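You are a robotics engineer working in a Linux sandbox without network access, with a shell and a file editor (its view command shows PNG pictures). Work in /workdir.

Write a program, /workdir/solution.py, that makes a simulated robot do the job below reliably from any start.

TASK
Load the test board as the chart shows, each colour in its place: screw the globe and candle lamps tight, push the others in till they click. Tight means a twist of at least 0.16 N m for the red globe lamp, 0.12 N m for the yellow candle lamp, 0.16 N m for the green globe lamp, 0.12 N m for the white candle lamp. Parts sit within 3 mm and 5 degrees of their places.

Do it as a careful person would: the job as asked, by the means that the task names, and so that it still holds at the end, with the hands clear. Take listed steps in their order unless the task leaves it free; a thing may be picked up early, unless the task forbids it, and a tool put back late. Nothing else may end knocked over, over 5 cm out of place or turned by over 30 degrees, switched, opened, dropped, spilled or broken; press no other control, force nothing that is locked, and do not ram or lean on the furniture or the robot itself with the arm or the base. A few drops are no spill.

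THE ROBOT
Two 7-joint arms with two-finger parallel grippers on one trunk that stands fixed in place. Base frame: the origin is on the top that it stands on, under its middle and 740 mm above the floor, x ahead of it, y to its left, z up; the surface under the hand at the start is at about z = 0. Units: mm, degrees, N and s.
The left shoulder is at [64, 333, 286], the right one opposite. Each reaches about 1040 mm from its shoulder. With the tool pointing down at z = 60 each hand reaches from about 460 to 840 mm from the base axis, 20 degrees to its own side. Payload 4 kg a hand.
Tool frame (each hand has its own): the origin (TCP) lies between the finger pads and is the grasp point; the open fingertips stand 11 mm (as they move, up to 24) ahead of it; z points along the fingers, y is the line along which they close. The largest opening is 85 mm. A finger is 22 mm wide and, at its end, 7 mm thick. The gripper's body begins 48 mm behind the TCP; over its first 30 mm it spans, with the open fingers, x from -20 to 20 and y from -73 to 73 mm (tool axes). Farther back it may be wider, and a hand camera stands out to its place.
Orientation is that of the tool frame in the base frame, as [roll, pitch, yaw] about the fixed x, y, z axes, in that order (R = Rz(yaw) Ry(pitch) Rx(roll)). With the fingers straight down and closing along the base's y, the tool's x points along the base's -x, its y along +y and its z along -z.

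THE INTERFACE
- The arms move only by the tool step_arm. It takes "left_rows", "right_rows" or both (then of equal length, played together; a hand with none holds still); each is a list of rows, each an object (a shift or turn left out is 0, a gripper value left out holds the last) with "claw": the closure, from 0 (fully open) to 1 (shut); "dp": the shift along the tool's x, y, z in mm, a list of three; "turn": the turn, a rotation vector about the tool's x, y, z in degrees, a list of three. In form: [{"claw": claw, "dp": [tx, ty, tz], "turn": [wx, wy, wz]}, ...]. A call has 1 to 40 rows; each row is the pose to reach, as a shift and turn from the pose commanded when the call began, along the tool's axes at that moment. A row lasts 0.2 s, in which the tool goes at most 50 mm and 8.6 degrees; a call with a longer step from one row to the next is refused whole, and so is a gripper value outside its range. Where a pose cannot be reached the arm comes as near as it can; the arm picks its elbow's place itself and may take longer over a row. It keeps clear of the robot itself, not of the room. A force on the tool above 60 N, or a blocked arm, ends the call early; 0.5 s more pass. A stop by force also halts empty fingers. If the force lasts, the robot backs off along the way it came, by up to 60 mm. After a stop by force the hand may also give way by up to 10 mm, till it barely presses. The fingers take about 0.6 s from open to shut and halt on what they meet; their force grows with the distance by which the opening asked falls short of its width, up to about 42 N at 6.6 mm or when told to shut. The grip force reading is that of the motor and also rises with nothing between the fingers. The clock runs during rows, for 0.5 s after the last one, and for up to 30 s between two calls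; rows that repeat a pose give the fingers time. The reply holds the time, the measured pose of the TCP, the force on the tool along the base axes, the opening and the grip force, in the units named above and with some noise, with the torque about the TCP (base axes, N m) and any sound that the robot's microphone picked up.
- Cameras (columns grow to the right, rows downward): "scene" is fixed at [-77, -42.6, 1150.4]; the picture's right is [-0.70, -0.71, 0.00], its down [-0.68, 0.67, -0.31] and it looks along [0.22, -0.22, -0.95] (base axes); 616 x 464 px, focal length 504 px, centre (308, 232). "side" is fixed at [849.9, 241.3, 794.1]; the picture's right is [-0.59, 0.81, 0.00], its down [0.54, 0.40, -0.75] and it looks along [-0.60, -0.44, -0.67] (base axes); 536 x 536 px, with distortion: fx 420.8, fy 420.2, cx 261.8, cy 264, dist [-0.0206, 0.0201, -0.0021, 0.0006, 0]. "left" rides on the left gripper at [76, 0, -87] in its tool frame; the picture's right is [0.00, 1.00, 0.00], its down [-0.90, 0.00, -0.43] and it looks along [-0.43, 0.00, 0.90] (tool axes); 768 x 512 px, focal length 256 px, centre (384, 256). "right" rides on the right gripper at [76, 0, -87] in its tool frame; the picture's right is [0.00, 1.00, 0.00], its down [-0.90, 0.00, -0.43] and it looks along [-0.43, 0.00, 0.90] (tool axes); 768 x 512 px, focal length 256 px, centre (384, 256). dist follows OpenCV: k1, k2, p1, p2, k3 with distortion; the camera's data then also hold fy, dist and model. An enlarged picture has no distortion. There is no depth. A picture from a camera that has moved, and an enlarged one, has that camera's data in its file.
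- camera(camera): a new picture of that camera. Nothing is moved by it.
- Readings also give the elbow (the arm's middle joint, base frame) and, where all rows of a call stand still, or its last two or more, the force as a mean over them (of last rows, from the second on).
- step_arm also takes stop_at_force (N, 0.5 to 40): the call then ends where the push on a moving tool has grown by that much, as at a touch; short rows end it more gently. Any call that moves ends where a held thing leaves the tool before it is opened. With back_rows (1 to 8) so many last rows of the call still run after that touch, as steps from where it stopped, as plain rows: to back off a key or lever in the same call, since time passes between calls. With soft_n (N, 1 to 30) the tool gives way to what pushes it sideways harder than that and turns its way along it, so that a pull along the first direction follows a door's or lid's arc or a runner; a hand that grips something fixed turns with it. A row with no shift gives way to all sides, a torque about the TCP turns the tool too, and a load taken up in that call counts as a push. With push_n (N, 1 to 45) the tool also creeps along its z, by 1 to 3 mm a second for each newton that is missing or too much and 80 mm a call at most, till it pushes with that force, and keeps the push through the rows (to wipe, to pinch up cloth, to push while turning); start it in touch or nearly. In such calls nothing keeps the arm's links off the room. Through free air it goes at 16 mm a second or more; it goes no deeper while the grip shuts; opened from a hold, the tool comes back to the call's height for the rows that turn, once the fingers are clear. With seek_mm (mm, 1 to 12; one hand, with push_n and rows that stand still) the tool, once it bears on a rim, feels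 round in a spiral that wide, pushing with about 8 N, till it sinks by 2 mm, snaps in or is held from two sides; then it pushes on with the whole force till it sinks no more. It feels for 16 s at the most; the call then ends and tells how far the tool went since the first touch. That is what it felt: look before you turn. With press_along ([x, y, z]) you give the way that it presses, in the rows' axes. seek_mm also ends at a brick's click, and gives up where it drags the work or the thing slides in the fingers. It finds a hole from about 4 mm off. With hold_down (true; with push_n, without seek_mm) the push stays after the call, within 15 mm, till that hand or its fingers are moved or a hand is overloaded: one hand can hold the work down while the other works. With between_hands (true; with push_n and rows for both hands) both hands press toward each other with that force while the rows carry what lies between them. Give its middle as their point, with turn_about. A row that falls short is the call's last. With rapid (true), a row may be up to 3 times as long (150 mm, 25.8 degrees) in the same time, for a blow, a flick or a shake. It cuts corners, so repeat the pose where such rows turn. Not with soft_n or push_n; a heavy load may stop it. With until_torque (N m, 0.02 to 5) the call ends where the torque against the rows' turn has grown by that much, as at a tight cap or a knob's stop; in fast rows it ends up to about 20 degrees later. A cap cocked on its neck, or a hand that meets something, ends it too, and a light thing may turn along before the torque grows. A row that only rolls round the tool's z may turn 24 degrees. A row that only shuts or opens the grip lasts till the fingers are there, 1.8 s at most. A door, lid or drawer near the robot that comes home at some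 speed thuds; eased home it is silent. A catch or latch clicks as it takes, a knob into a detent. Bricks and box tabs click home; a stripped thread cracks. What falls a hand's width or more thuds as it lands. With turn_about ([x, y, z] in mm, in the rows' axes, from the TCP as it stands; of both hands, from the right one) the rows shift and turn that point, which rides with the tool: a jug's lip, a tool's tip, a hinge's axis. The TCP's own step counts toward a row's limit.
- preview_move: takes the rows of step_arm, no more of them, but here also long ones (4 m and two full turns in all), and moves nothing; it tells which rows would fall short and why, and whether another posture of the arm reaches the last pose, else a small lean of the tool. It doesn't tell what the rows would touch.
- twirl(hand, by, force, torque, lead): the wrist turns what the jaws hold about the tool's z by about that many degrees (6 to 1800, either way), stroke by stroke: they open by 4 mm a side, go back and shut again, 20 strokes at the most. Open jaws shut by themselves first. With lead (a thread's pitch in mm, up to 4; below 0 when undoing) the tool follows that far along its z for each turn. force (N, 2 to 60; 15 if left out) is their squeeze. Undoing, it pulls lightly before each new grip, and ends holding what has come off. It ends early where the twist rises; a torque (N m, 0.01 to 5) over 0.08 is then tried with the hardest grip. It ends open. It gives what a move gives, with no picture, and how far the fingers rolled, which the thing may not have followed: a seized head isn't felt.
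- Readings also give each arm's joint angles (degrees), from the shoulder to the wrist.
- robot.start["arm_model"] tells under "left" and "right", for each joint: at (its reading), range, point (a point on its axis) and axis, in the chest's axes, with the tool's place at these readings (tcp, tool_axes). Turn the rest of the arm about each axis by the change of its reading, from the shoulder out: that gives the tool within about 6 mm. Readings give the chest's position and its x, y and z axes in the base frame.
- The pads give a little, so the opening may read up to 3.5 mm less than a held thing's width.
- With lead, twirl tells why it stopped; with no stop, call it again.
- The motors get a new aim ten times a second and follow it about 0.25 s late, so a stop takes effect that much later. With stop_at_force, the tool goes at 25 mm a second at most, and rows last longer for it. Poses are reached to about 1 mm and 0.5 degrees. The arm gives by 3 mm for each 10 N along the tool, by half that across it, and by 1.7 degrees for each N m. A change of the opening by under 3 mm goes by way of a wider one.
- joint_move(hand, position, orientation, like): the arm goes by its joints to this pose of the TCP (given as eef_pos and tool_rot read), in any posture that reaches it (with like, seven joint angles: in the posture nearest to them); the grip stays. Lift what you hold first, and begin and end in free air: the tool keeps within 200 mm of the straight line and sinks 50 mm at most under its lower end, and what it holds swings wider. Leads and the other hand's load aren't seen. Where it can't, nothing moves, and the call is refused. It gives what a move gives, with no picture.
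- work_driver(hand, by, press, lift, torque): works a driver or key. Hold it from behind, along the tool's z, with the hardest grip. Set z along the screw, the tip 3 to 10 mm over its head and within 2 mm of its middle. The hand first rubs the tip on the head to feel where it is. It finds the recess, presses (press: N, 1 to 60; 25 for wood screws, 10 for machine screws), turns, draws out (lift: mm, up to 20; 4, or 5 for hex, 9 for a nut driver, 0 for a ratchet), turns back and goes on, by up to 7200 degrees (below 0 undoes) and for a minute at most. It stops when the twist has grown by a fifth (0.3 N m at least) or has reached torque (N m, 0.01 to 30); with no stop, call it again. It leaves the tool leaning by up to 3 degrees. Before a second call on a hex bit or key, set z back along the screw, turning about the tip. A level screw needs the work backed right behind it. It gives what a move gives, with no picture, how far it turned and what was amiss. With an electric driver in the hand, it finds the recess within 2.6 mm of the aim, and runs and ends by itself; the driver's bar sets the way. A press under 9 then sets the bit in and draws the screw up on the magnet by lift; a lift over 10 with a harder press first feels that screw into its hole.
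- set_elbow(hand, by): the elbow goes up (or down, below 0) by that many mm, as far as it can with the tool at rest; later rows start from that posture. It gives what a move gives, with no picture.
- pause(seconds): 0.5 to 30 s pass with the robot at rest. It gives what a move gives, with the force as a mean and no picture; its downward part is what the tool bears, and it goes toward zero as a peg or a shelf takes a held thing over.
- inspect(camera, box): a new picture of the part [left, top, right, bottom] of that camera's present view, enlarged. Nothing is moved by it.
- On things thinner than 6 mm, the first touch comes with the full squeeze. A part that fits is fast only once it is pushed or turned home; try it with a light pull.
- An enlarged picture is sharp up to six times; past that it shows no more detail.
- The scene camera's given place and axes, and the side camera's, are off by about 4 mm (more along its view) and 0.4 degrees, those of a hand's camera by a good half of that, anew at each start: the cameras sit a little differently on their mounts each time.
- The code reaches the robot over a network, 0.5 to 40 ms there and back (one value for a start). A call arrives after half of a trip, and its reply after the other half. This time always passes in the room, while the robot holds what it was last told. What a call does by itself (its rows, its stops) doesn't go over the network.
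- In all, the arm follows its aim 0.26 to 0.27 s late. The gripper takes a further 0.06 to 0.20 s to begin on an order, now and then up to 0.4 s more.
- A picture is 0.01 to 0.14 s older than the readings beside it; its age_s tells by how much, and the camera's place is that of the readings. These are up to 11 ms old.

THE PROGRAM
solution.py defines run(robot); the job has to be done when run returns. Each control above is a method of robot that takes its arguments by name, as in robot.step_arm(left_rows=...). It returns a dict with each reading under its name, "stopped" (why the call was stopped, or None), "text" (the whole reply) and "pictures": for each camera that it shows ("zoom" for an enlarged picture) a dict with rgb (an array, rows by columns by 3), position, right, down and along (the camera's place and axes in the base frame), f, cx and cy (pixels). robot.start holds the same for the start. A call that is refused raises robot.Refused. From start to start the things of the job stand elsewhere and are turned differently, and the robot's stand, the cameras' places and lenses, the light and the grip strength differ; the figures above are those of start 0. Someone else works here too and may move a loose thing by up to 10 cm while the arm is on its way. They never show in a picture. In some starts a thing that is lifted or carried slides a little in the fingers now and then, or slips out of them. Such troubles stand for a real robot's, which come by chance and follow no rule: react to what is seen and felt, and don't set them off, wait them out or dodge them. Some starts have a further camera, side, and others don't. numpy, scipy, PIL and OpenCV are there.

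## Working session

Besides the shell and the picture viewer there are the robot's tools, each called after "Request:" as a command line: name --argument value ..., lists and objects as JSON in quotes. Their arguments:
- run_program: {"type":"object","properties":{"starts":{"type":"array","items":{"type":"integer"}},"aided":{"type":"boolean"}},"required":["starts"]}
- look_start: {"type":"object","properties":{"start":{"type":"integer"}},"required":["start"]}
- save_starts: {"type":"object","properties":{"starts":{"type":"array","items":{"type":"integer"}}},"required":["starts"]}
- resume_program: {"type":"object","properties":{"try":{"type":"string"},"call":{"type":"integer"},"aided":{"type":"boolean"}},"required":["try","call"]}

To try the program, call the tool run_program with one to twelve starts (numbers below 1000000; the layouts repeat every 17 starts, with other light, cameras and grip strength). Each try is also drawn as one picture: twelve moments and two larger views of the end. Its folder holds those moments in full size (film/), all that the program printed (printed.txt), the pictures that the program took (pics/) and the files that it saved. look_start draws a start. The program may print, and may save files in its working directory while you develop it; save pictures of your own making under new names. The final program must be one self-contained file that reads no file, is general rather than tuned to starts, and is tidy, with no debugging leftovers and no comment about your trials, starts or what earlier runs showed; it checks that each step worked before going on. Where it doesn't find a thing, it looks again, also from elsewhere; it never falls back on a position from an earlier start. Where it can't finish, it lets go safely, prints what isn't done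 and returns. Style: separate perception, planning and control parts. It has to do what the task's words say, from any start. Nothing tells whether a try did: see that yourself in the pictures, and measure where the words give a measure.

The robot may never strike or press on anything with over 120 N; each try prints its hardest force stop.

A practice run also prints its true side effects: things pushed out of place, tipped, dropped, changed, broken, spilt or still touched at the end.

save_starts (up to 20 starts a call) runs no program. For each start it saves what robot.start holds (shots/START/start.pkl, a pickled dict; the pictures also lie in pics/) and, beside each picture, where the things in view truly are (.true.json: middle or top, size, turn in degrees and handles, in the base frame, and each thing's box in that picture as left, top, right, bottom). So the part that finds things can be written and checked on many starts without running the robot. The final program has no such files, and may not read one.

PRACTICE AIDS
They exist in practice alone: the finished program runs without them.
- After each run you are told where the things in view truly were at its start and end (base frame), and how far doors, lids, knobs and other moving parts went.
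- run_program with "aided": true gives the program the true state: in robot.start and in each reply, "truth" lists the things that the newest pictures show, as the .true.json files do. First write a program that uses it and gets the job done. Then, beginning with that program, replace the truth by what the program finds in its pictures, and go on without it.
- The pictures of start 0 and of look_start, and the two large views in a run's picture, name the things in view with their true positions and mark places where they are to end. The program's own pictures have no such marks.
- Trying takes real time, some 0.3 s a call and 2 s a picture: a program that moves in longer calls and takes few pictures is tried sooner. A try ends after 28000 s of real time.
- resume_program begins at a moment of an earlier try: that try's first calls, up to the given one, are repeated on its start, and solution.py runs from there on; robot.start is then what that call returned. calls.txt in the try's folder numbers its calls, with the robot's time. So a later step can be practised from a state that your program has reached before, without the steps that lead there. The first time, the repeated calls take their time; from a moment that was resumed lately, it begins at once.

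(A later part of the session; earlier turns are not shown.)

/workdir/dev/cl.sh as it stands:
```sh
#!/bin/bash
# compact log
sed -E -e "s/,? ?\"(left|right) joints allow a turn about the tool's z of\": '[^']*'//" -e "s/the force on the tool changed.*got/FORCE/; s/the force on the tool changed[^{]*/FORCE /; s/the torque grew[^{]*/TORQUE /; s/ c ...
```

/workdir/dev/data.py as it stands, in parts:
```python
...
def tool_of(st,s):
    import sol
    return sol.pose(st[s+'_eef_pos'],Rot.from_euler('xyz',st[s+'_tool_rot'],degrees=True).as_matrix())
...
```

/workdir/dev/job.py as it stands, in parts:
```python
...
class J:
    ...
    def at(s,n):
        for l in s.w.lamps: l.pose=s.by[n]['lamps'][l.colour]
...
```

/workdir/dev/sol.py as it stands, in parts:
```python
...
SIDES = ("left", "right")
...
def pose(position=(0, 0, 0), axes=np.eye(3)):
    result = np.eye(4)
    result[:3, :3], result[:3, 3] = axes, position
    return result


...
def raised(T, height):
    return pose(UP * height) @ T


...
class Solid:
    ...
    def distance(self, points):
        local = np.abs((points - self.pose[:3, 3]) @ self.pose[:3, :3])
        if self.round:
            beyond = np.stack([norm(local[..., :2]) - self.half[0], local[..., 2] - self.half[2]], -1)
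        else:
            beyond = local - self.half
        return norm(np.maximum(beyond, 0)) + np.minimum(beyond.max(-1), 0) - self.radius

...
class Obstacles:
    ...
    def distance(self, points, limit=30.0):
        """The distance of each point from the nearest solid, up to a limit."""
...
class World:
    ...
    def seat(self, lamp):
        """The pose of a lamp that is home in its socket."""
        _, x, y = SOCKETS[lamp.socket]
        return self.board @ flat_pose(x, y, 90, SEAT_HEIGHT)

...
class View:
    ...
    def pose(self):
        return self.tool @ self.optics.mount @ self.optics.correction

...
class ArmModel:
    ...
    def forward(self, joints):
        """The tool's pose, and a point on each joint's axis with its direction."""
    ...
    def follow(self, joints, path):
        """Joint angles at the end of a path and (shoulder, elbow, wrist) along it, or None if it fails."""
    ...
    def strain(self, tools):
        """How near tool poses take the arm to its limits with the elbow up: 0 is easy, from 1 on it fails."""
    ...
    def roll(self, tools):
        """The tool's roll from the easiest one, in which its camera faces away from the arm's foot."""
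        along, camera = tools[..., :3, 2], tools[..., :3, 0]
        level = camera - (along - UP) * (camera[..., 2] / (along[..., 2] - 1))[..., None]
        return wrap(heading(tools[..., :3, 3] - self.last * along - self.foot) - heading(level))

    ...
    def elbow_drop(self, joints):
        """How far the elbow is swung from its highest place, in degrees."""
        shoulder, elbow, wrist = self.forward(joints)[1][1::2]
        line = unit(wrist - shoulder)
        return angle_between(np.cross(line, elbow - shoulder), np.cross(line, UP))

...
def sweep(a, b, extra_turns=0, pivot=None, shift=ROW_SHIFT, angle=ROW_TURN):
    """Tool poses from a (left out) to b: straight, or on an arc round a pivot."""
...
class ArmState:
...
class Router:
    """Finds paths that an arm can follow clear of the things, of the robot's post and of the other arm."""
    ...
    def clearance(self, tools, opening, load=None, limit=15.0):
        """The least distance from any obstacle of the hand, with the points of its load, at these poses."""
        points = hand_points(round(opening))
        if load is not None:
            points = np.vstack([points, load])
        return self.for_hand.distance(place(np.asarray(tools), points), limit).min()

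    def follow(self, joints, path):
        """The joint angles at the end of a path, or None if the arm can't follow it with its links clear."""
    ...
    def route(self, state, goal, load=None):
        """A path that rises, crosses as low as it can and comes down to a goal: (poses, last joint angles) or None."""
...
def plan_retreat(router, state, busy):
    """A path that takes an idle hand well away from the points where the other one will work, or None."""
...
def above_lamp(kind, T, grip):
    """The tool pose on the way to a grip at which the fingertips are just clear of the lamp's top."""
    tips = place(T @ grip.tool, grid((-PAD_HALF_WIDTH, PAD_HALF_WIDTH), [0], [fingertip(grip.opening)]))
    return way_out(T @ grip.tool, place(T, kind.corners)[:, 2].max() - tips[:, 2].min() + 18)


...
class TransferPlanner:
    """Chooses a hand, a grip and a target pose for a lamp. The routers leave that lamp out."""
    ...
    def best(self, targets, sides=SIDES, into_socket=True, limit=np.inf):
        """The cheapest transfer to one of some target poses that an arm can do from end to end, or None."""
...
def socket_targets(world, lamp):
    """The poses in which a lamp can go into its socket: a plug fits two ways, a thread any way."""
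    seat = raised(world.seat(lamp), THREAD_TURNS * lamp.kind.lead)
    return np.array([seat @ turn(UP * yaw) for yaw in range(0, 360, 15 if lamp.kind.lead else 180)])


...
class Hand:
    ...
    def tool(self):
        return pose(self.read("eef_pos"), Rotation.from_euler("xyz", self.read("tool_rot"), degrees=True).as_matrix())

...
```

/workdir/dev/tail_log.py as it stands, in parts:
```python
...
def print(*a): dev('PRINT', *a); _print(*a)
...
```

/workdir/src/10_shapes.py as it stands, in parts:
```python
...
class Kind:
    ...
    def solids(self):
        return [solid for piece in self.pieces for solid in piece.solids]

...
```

```bash
cd /workdir && cat > dev/g3.py <<'E'
from job import *
j=J(sys.argv[1]); w=j.w; n=int(sys.argv[2]); c=sys.argv[3]; j.at(n); st=j.by[n]['state']; L=j.L[c]
S={s:ArmState(tool_of(st,s),np.array(st[s+'_joint angles']),min(st[s+'_width'],85)) for s in SIDES}
for s in SIDES: print(s,S[s].tool[:3,3],S[s].joints,'drop',j.M[s].elbow_drop(S[s].joints),'roll',j.M[s].roll(S[s].tool), st[s+'_elbow'])
R={s:Router(w,j.M[s],[],[L],L.socket) for s in SIDES}
P=TransferPlanner(L.kind,L.pose,R,S)
for s in SIDES:
    t=P.best(socket_targets(w,L),[s]); print(s,t and (t.cost,t.grip.lean))
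    if not t: continue
    o=SIDES[s=='left']; r=Router(w,j.M[s],j.M[o].solids(S[o].joints)); g=above_lamp(L.kind,L.pose,t.grip)
    print(' clear goal',r.clearance([g],85),r.clearance([g],t.grip.opening),'start',r.clearance([S[s].tool],85), 'route',bool(r.route(S[s],g)), 'noarm',bool(Router(w,j.M[s],[]).route(S[s],g)))
    busy=np.array([L.pose[:3,3],w.seat(L)[:3,3]]); busy=np.vstack([busy,(busy+j.M[s].foot)/2])
    p=plan_retreat(Router(w,j.M[o],j.M[s].solids(S[s].joints)),S[o],busy); print(' retreat',p and p[-1][:3,3])
E
cd dev && python g3.py 010_start0 289 pink;  python g3.py 010_start0 434 orange; python g3.py 010_start0 440 orange; grep -n "set_elbow" ../runs/010_start0/calls.txt | head -3; python - <<'E'
from job import *
j=J('010_start0')
for l in j.log[:40]:
    st=l['state']; print(l['n'],l['tag'],l['cam'],[ (np.array(st[s+'_eef_pos']).round(), round(j.M[s].elbow_drop(np.array(st[s+'_joint angles'])))) for s in SIDES])
E
```

```text
left [637.  328.7 338.7] [ -1.6  39.4  -4.1  44.    2.5  96.9 -61.3] drop 4.338984464319824 roll -60.02616905880967 [325.3, 342.0, 609.9]
right [397.8 -45.9 160.8] [ 10.6  34.9 -45.1  99.   28.5  58.3 -26.1] drop 26.361740301530478 roll 0.17141816939880528 [292.9, -295.8, 634.3]
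left (np.float64(0.41777333350396445), np.float64(11.999999999999988))
 clear goal 15.0 15.0 start 15.0 route True noarm True
 retreat [ 635.2 -329.9  340. ]
right (np.float64(0.4414725177686199), np.float64(11.999999999999988))
 clear goal 15.0 15.0 start 15.0 route False noarm True
 retreat None
left [ 244.  -167.5  159.3] [  56.2   40.   -23.9   80.6   17.3   63.3 -103.2] drop 16.67864992054119 roll -90.10248257824685 [212.4, 110.4, 609.3]
right [ 401.2 -736.1  338. ] [-28.   34.8  46.3  60.  -24.5  94.1 -43. ] drop 29.59645306119411 roll 59.79189559968785 [269.2, -449.8, 627.2]
left (np.float64(1.522928381794565), np.float64(11.999999999999988))
 clear goal 15.0 15.0 start 15.0 route True noarm True
 retreat None
right (np.float64(1.8634458443316935), np.float64(23.99999999999999))
 clear goal 15.0 15.0 start 15.0 route False noarm True
 retreat [600.5 133.4 340. ]
left [152.2  65.9  48.9] [ 17.8  67.9 -81.6 125.8  63.9  68.2  78.6] drop 68.94286369884041 roll 149.36813179877504 [431.3, 221.5, 450.9]
right [ 401.2 -736.   338. ] [-28.   34.8  46.3  60.  -24.5  94.1 -43. ] drop 29.59645306119411 roll 59.74839575202148 [272.4, -451.4, 627.6]
left (np.float64(1.601515564453828), np.float64(11.999999999999988))
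 clear goal 15.0 15.0 start 15.0 route True noarm True
 retreat None
right (np.float64(1.877339541003927), np.float64(23.99999999999999))
 clear goal -43.96732806325606 -43.96732806325606 start 15.0 route False noarm True
 retreat [600.5 133.4 340. ]
33:33 87.5 s set_elbow
57:57 128.0 s set_elbow
59:59 129.7 s set_elbow
3 survey left [(array([371., -59., 339.]), 1), (array([ 391., -490.,  340.]), 8)]
4 survey right [(array([371., -59., 339.]), 1), (array([ 391., -490.,  340.]), 8)]
5 survey scene [(array([371., -59., 339.]), 1), (array([ 391., -490.,  340.]), 8)]
8 overview right [(array([494., 253., 341.]), 13), (array([ 285., -460.,  340.]), 10)]
10 overview right [(array([494., 253., 341.]), 13), (array([ 348., -225.,  341.]), 0)]
12 overview right [(array([494., 253., 341.]), 13), (array([ 456., -331.,  340.]), 10)]
14 overview right [(array([494., 253., 341.]), 13), (array([362., -75., 339.]), 5)]
17 overview right [(array([494., 253., 341.]), 13), (array([ 213., -593.,  339.]), 11)]
20 board_views right [(array([537., 247., 341.]), 16), (array([ 285., -200.,  241.]), 1)]
22 board_views right [(array([538., 247., 340.]), 16), (array([ 317., -284.,  240.]), 3)]
24 board_views right [(array([538., 247., 340.]), 16), (array([ 321., -330.,  339.]), 8)]
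27 board_views left [(array([304., -91., 158.]), 3), (array([ 348., -828.,  340.]), 55)]
29 board_views left [(array([303., -89., 161.]), 16), (array([ 348., -828.,  340.]), 55)]
31 board_views left [(array([ 241., -168.,  159.]), 40), (array([ 348., -828.,  340.]), 55)]
35 overview right [(array([256.,  95., 340.]), 5), (array([ 363., -583.,  340.]), 9)]
37 overview right [(array([256.,  95., 340.]), 5), (array([ 473., -482.,  340.]), 10)]
39 overview right [(array([256.,  95., 340.]), 5), (array([ 472., -179.,  340.]), 1)]
41 overview right [(array([256.,  95., 340.]), 5), (array([ 561., -617.,  342.]), 13)]
44 overview right [(array([256.,  95., 340.]), 5), (array([558., -42., 339.]), 18)]
47 overview left [(array([365.,  76., 341.]), 17), (array([ 581., -239.,  340.]), 12)]
49 overview left [(array([345., 226., 340.]), 4), (array([ 581., -239.,  340.]), 13)]
51 overview left [(array([455., 329., 340.]), 25), (array([ 581., -239.,  340.]), 13)]
53 overview right [(array([455., 329., 340.]), 25), (array([ 228., -131.,  340.]), 10)]
55 overview right [(array([455., 329., 340.]), 25), (array([112., -29., 339.]), 2)]
68 examine:green right [(array([637., 330., 339.]), 43), (array([301.,  91., 161.]), 22)]
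69 examine:green right [(array([637., 330., 339.]), 43), (array([301.,  91., 161.]), 22)]
73 overview left [(array([515., 163., 341.]), 11), (array([ 286., -200.,  340.]), 8)]
75 overview left [(array([635., 331., 340.]), 5), (array([ 287., -200.,  340.]), 8)]
77 overview left [(array([228., 132., 340.]), 5), (array([ 287., -200.,  340.]), 8)]
80 overview left [(array([ 59.,  70., 338.]), 9), (array([ 287., -200.,  340.]), 8)]
82 overview left [(array([  60., -156.,  340.]), 25), (array([ 287., -200.,  340.]), 8)]
85 overview left [(array([320., 331., 340.]), 1), (array([ 287., -200.,  340.]), 8)]
87 overview left [(array([599., 134., 342.]), 4), (array([ 287., -200.,  340.]), 8)]
90 examine:green right [(array([637., 329., 339.]), 5), (array([372.,  41., 160.]), 23)]
91 examine:green right [(array([637., 329., 339.]), 5), (array([372.,  41., 160.]), 23)]
94 pick:green right [(array([637., 329., 339.]), 5), (array([398., 210., 120.]), 27)]
97 examine:yellow right [(array([637., 329., 339.]), 5), (array([210.,  84., 160.]), 17)]
98 examine:yellow right [(array([637., 329., 339.]), 5), (array([210.,  84., 160.]), 17)]
100 pick:yellow right [(array([637., 329., 339.]), 5), (array([145., -46., 135.]), 12)]
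103 pick:yellow right [(array([637., 329., 339.]), 5), (array([144., -47.,  62.]), 13)]
```

```bash
cd /workdir && cat >> dev/g3.py <<'E'
    if len(sys.argv)>4:
        path=sweep(S[s].tool,raised(g,60))+sweep(raised(g,60),g); jj,b=j.M[s].follow(S[s].joints,path); print(b[-1], [ (k,round(x.distance(b[-1].reshape(-1,3)).min())) for k,x in enumerate(j.M[o].solids(S[o].joints))], [r.clearance([T],85) for T in path], j.M[s].strain(np.array(path)))
        print(j.M[s].upper,j.M[s].fore,j.M[s].last,j.M[s].limits,j.M[s].zero, j.M[o].forward(S[o].joints)[1])
E
cd dev && python g3.py 010_start0 289 pink x | tail -32
```

```text
420.85144647488136 314.357280812772 309.50006462034867 [[-175.  175.]
 [-126.  126.]
 [-175.  175.]
 [   2.  145.]
 [-175.  175.]
 [-117.  117.]
 [-175.  175.]] [ 53.7  27.9   4.1  78.7  -2.   73.4 130.4] [[  60.2 -329.9  157.6]
 [  61.2 -335.2  285.9]
 [ 180.7 -319.3  458.5]
 [ 294.5 -293.4  633.6]
 [ 362.1 -127.8  526.4]
 [ 398.5  -45.5  470.5]
 [ 398.2  -45.7  303. ]]
right (np.float64(0.4414725177686199), np.float64(11.999999999999988))
 clear goal 15.0 15.0 start 15.0 route False noarm True
 retreat None
[[  64.4 -333.2  285.9]
 [ 283.   -62.5  522.5]
 [ 205.7  219.1  406. ]] [(0, 67), (1, 217), (2, 401), (3, 378), (4, 413)] [np.float64(15.0), np.float64(15.0), np.float64(15.0), np.float64(15.0), np.float64(15.0), np.float64(15.0), np.float64(15.0), np.float64(15.0), np.float64(15.0), np.float64(15.0)] [0. 0. 0. 0. 0. 0. 0. 0. 0. 0.]
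420.7670257993133 314.3949586109802 309.50046849722213 [[-175.  175.]
 [-126.  126.]
 [-175.  175.]
 [   2.  145.]
 [-175.  175.]
 [-117.  117.]
 [-175.  175.]] [   8.2    9.6   41.    97.1   -6.5   75.7 -146. ] [[ 60.2 330.1 157.6]
 [ 60.  335.5 285.9]
 [193.4 345.5 448.5]
 [326.7 342.9 611.4]
 [533.5 331.9 635.7]
 [638.6 329.4 648.1]
 [637.9 328.9 480.6]]
```

```bash
cd /workdir && python - <<'E'
import sys; sys.path.insert(0,'dev')
import cv2,numpy as np
ims=[cv2.resize(cv2.imread(f'shots/{s}/pics/000_scene.png'),(462,348)) for s in (0,6,1,9,4,13,8,3,12)]
cv2.imwrite('v/a.png',np.vstack([np.hstack(ims[i:i+3]) for i in (0,3,6)]))
E
```

```text
(no output)
```

View /workdir/v/a.png

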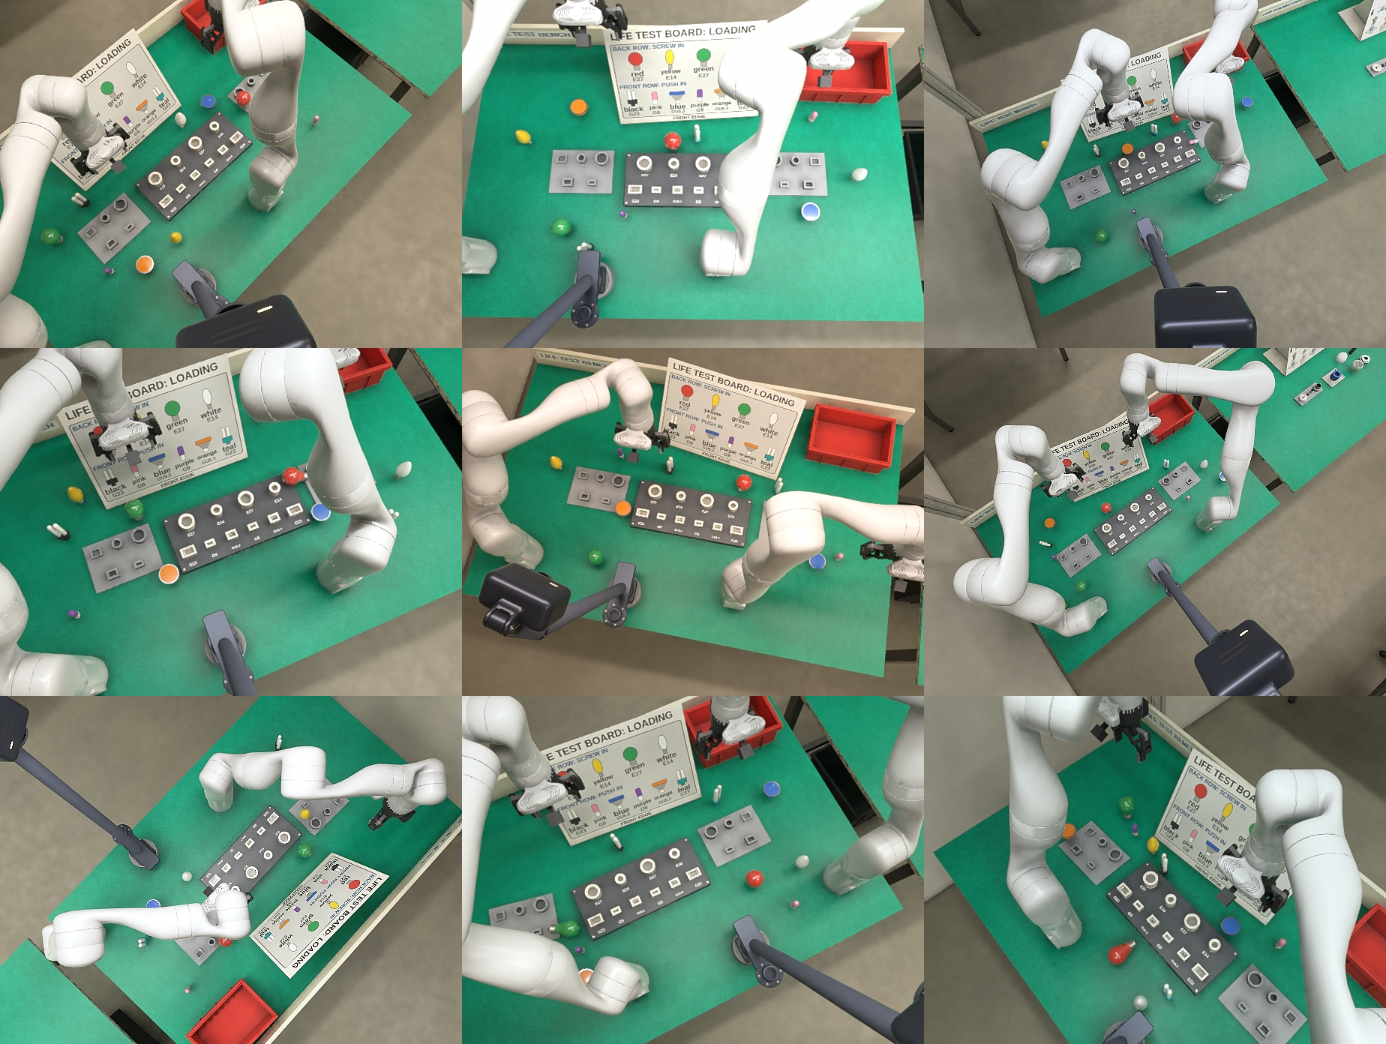

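```bash
cd /workdir && dev/cl.sh runs/010_start0/dev.txt | cut -c1-170 | sed -n '/>> screw_home:red/,/is_home red/p;/>> screw_home:green/,/is_home green/p'; cat runs/010_start0/printed.txt | tail -5; cat dev/g2.py; cat dev/g1.py
```

```text
[553 1039s] >> screw_home:red
[557 1049s] r 20 {'until_torque': (0.1)} p [324.7, -124.3, 106.5] w 48.5 F [1.3, -6.6, 1.1] Tz 0.04 {}
[561 1063s] r 20 {'until_torque': (0.1)} p [324.8, -124.2, 103.2] w 48.5 F [0.9, -5.8, 0.1] Tz 0.03 {}
[565 1075s] r 20 {'until_torque': (0.1)} p [324.8, -124.5, 101.0] w 48.7 F [0.5, -6.6, 0.4] Tz 0.0 {}
[572 1087s] r 20 {'until_torque': (0.1)} p [325.2, -123.1, 99.9] w 48.6 F [1.1, 1.5, -0.3] Tz -0.18 row 9: TORQUE {}
[573 1089s] twist_further 0.20
[574 1090s] twist_further 0.20
[575 1091s] twist_further 0.27
[576 1093s] twist_further 0.28
[577 1094s] twist_further 0.28
[578 1095s] twist_further 1.07
[580 1098s] >> confirm:red
[581 1098s] is_home red True tip [ 324.8 -123.3 28. ] tilt 0.0 yaw 90.1 ERR(0) [-0.2 0.7 -0. ] tilt 0 dyaw -45.9
[605 1133s] >> screw_home:green
[611 1144s] r 20 {'until_torque': (0.1)} p [324.5, -292.6, 106.5] w 48.3 F [-1.3, -1.4, 2.2] Tz -0.02 {}
[617 1157s] r 20 {'until_torque': (0.1)} p [324.9, -291.9, 103.1] w 48.4 F [-1.9, -2.1, 4.6] Tz 0.02 {}
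[621 1169s] r 20 {'until_torque': (0.1)} p [324.9, -292.3, 100.1] w 48.4 F [-0.4, -0.2, 0.9] Tz -0.05 {}
[627 1180s] r 20 {'until_torque': (0.1)} p [325.1, -292.1, 99.6] w 48.7 F [-1.0, -0.4, 1.3] Tz -0.13 row 9: TORQUE {}
[628 1182s] twist_further 0.23
[629 1183s] twist_further 0.22
[630 1184s] twist_further 0.28
[631 1186s] twist_further 0.26
[632 1187s] twist_further 0.29
[633 1188s] twist_further 1.06
[635 1191s] >> confirm:green
[636 1191s] is_home green True tip [ 325. -291.3 28. ] tilt 0.0 yaw 90.1 ERR(0) [-0. 0.7 -0. ] tilt 0 dyaw -53.9
orange spot lamp: no clear way was found
pink capsule lamp: no clear way was found
pink capsule lamp: no clear way was found
pink capsule lamp: no clear way was found
Not done: orange spot lamp, pink capsule lamp, purple capsule lamp.
from g1 import *
for a in sys.argv[1:]:
    n,c=a.split(':'); st,M,w=layout(n); H={s:home(st,M,w,s) for s in SIDES}; l=[l for l in w.lamps if l.colour==c][0]
    print(a,'tip',l.pose[:3,3],'axis',l.pose[:3,2]*100,'x',l.pose[:3,0]*100,'socket',w.seat(l)[:3,3])
    for loaded in (0,1):
      if loaded:
        for k in w.lamps:
            if k.kind.lead and k is not l: k.pose=w.seat(k)
      R={s:Router(w,M[s],[],[l],l.socket) for s in SIDES}; P=TransferPlanner(l.kind,l.pose,R,H); G=P.grips; tg=socket_targets(w,l)
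      for s in SIDES:
        rows={}
        for g in G:
            T=l.pose@g.tool; sr=max(M[s].strain(T),M[s].strain(raised(T,70)))
            r=rows.setdefault(round(g.lean),[0,0,0,0]); fr=P.once(id(g),P.grip_penalty,s,g)<np.inf
            r[0]+=fr; r[1]+=fr and sr<.95
            ps=np.maximum(M[s].strain(tg@g.tool),M[s].strain(raised(tg@g.tool,70))); k=sum(P.target_penalty(s,t@g.tool,g.hold.width)<np.inf for t in tg[ps<.95][:4])
            r[2]+=k>0; r[3]+=k>0 and fr and sr<.95
        print('  ',loaded,s,' | '.join(f'{k}: {v}' for k,v in sorted(rows.items())).replace('np.int64','').replace('np.True_','1').replace('np.False_','0'))
from data import *
from sol import *
import sol
np.set_printoptions(precision=0,suppress=True,linewidth=200)
def layout(n):
    st=pickle.load(open(f'/workdir/shots/{n}/start.pkl','rb')); T={}
    for j in glob.glob(f'/workdir/shots/{n}/**/*.true.json',recursive=True):
        d=json.load(open(j)); d=d if isinstance(d,list) else d.get('things',d)
        for t in d: T[t['name'].split()[0] if t['name'].endswith('lamp') else t['name']+(str(t['centre'][1]) if 'carrier' in t['name'] else '')]=t
    if glob.glob(f'/workdir/runs/009_start{n}/log.pkl'): T.update(truth(load(f'009_start{n}')))
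    M={s:ArmModel(st,s) for s in SIDES}; w=World([M[s].column for s in SIDES])
    fp=lambda t:flat_pose(*t['centre'][:2],t['yaw']+90)
    for k,t in T.items():
        if 'crate' in k: w.crate=fp(t)
        if 'chart' in k: w.chart=fp(t)
        if 'carrier' in k: w.carriers.append(fp(t))
    w.board=flat_pose(286.9,w.crate[1,3]+460 if w.crate is not None else round(np.mean([c[1,3] for c in w.carriers])/50)*50)
    sock=dict(zip('black pink blue purple orange teal red yellow green white'.split(),range(10)))
    for l in w.lamps:
        l.socket=sock[l.colour]; t=T.get(l.colour)
        if t and not t.get('tilt'): l.pose=flat_pose(*t['centre'][:2],t['yaw'],t['foot_top_z'][0])
    for l in w.lamps:
        if l.pose is None and l.colour in T:
            fn=f'/workdir/runs/009_start{n}/lying.pkl'
            if not glob.glob(fn):
                import p6; D,_,V,w2=p6.setup(f'009_start{n}')
                for a,b in zip(w2.lamps,w.lamps): a.pose=b.pose
                P=LampSearch(w2,w2.lamps[w.lamps.index(l)],V).find(np.array(T[l.colour]['centre']),50)[1]; pickle.dump(P,open(fn,'wb'))
            l.pose=pickle.load(open(fn,'rb'))
    return st,M,w
def home(st,M,w,s):
    T=M[s].upright(M[s].foot+(330,0,340)); t0=tool_of(st,s)
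    q=np.array([0,10,0,90,0,80,0.]); q=M[s].follow(q,sweep(M[s].forward(q)[0],T,0,M[s].foot))[0]
    return ArmState(T,q,85.)
def try_plan(st,M,w,l,H):
    R={s:Router(w,M[s],[],[l],l.socket) for s in SIDES}; P=TransferPlanner(l.kind,l.pose,R,H)
    return P.best(socket_targets(w,l)),1
if __name__=='__main__':
  for n in sys.argv[1:]:
    st,M,w=layout(n); H={s:home(st,M,w,s) for s in SIDES}; o=f'{n} by{w.board[1,3]:.0f}'; t=time.time()
    for l in sorted(w.lamps,key=lambda l:(not l.kind.lead,l.pose is None or l.pose[2,2]>.97)):
        if l.pose is None: o+=f' {l.colour[:3]}?'; continue
        tr,k=try_plan(st,M,w,l,H); ly='*' if l.pose[2,2]<.97 else ''
        o+=f' {l.colour[:3]}{ly}:'+(f'{tr.side[0]}{angle_between(tr.grip.tool[:3,2],-UP):.0f}c{tr.cost:.1f}'+(f'#{k}' if k>1 else '') if tr else f'FAIL{k}{l.pose[:3,3]}')
        l.pose=w.seat(l)
    print(o,'%.0fs'%(time.time()-t),flush=True)
```

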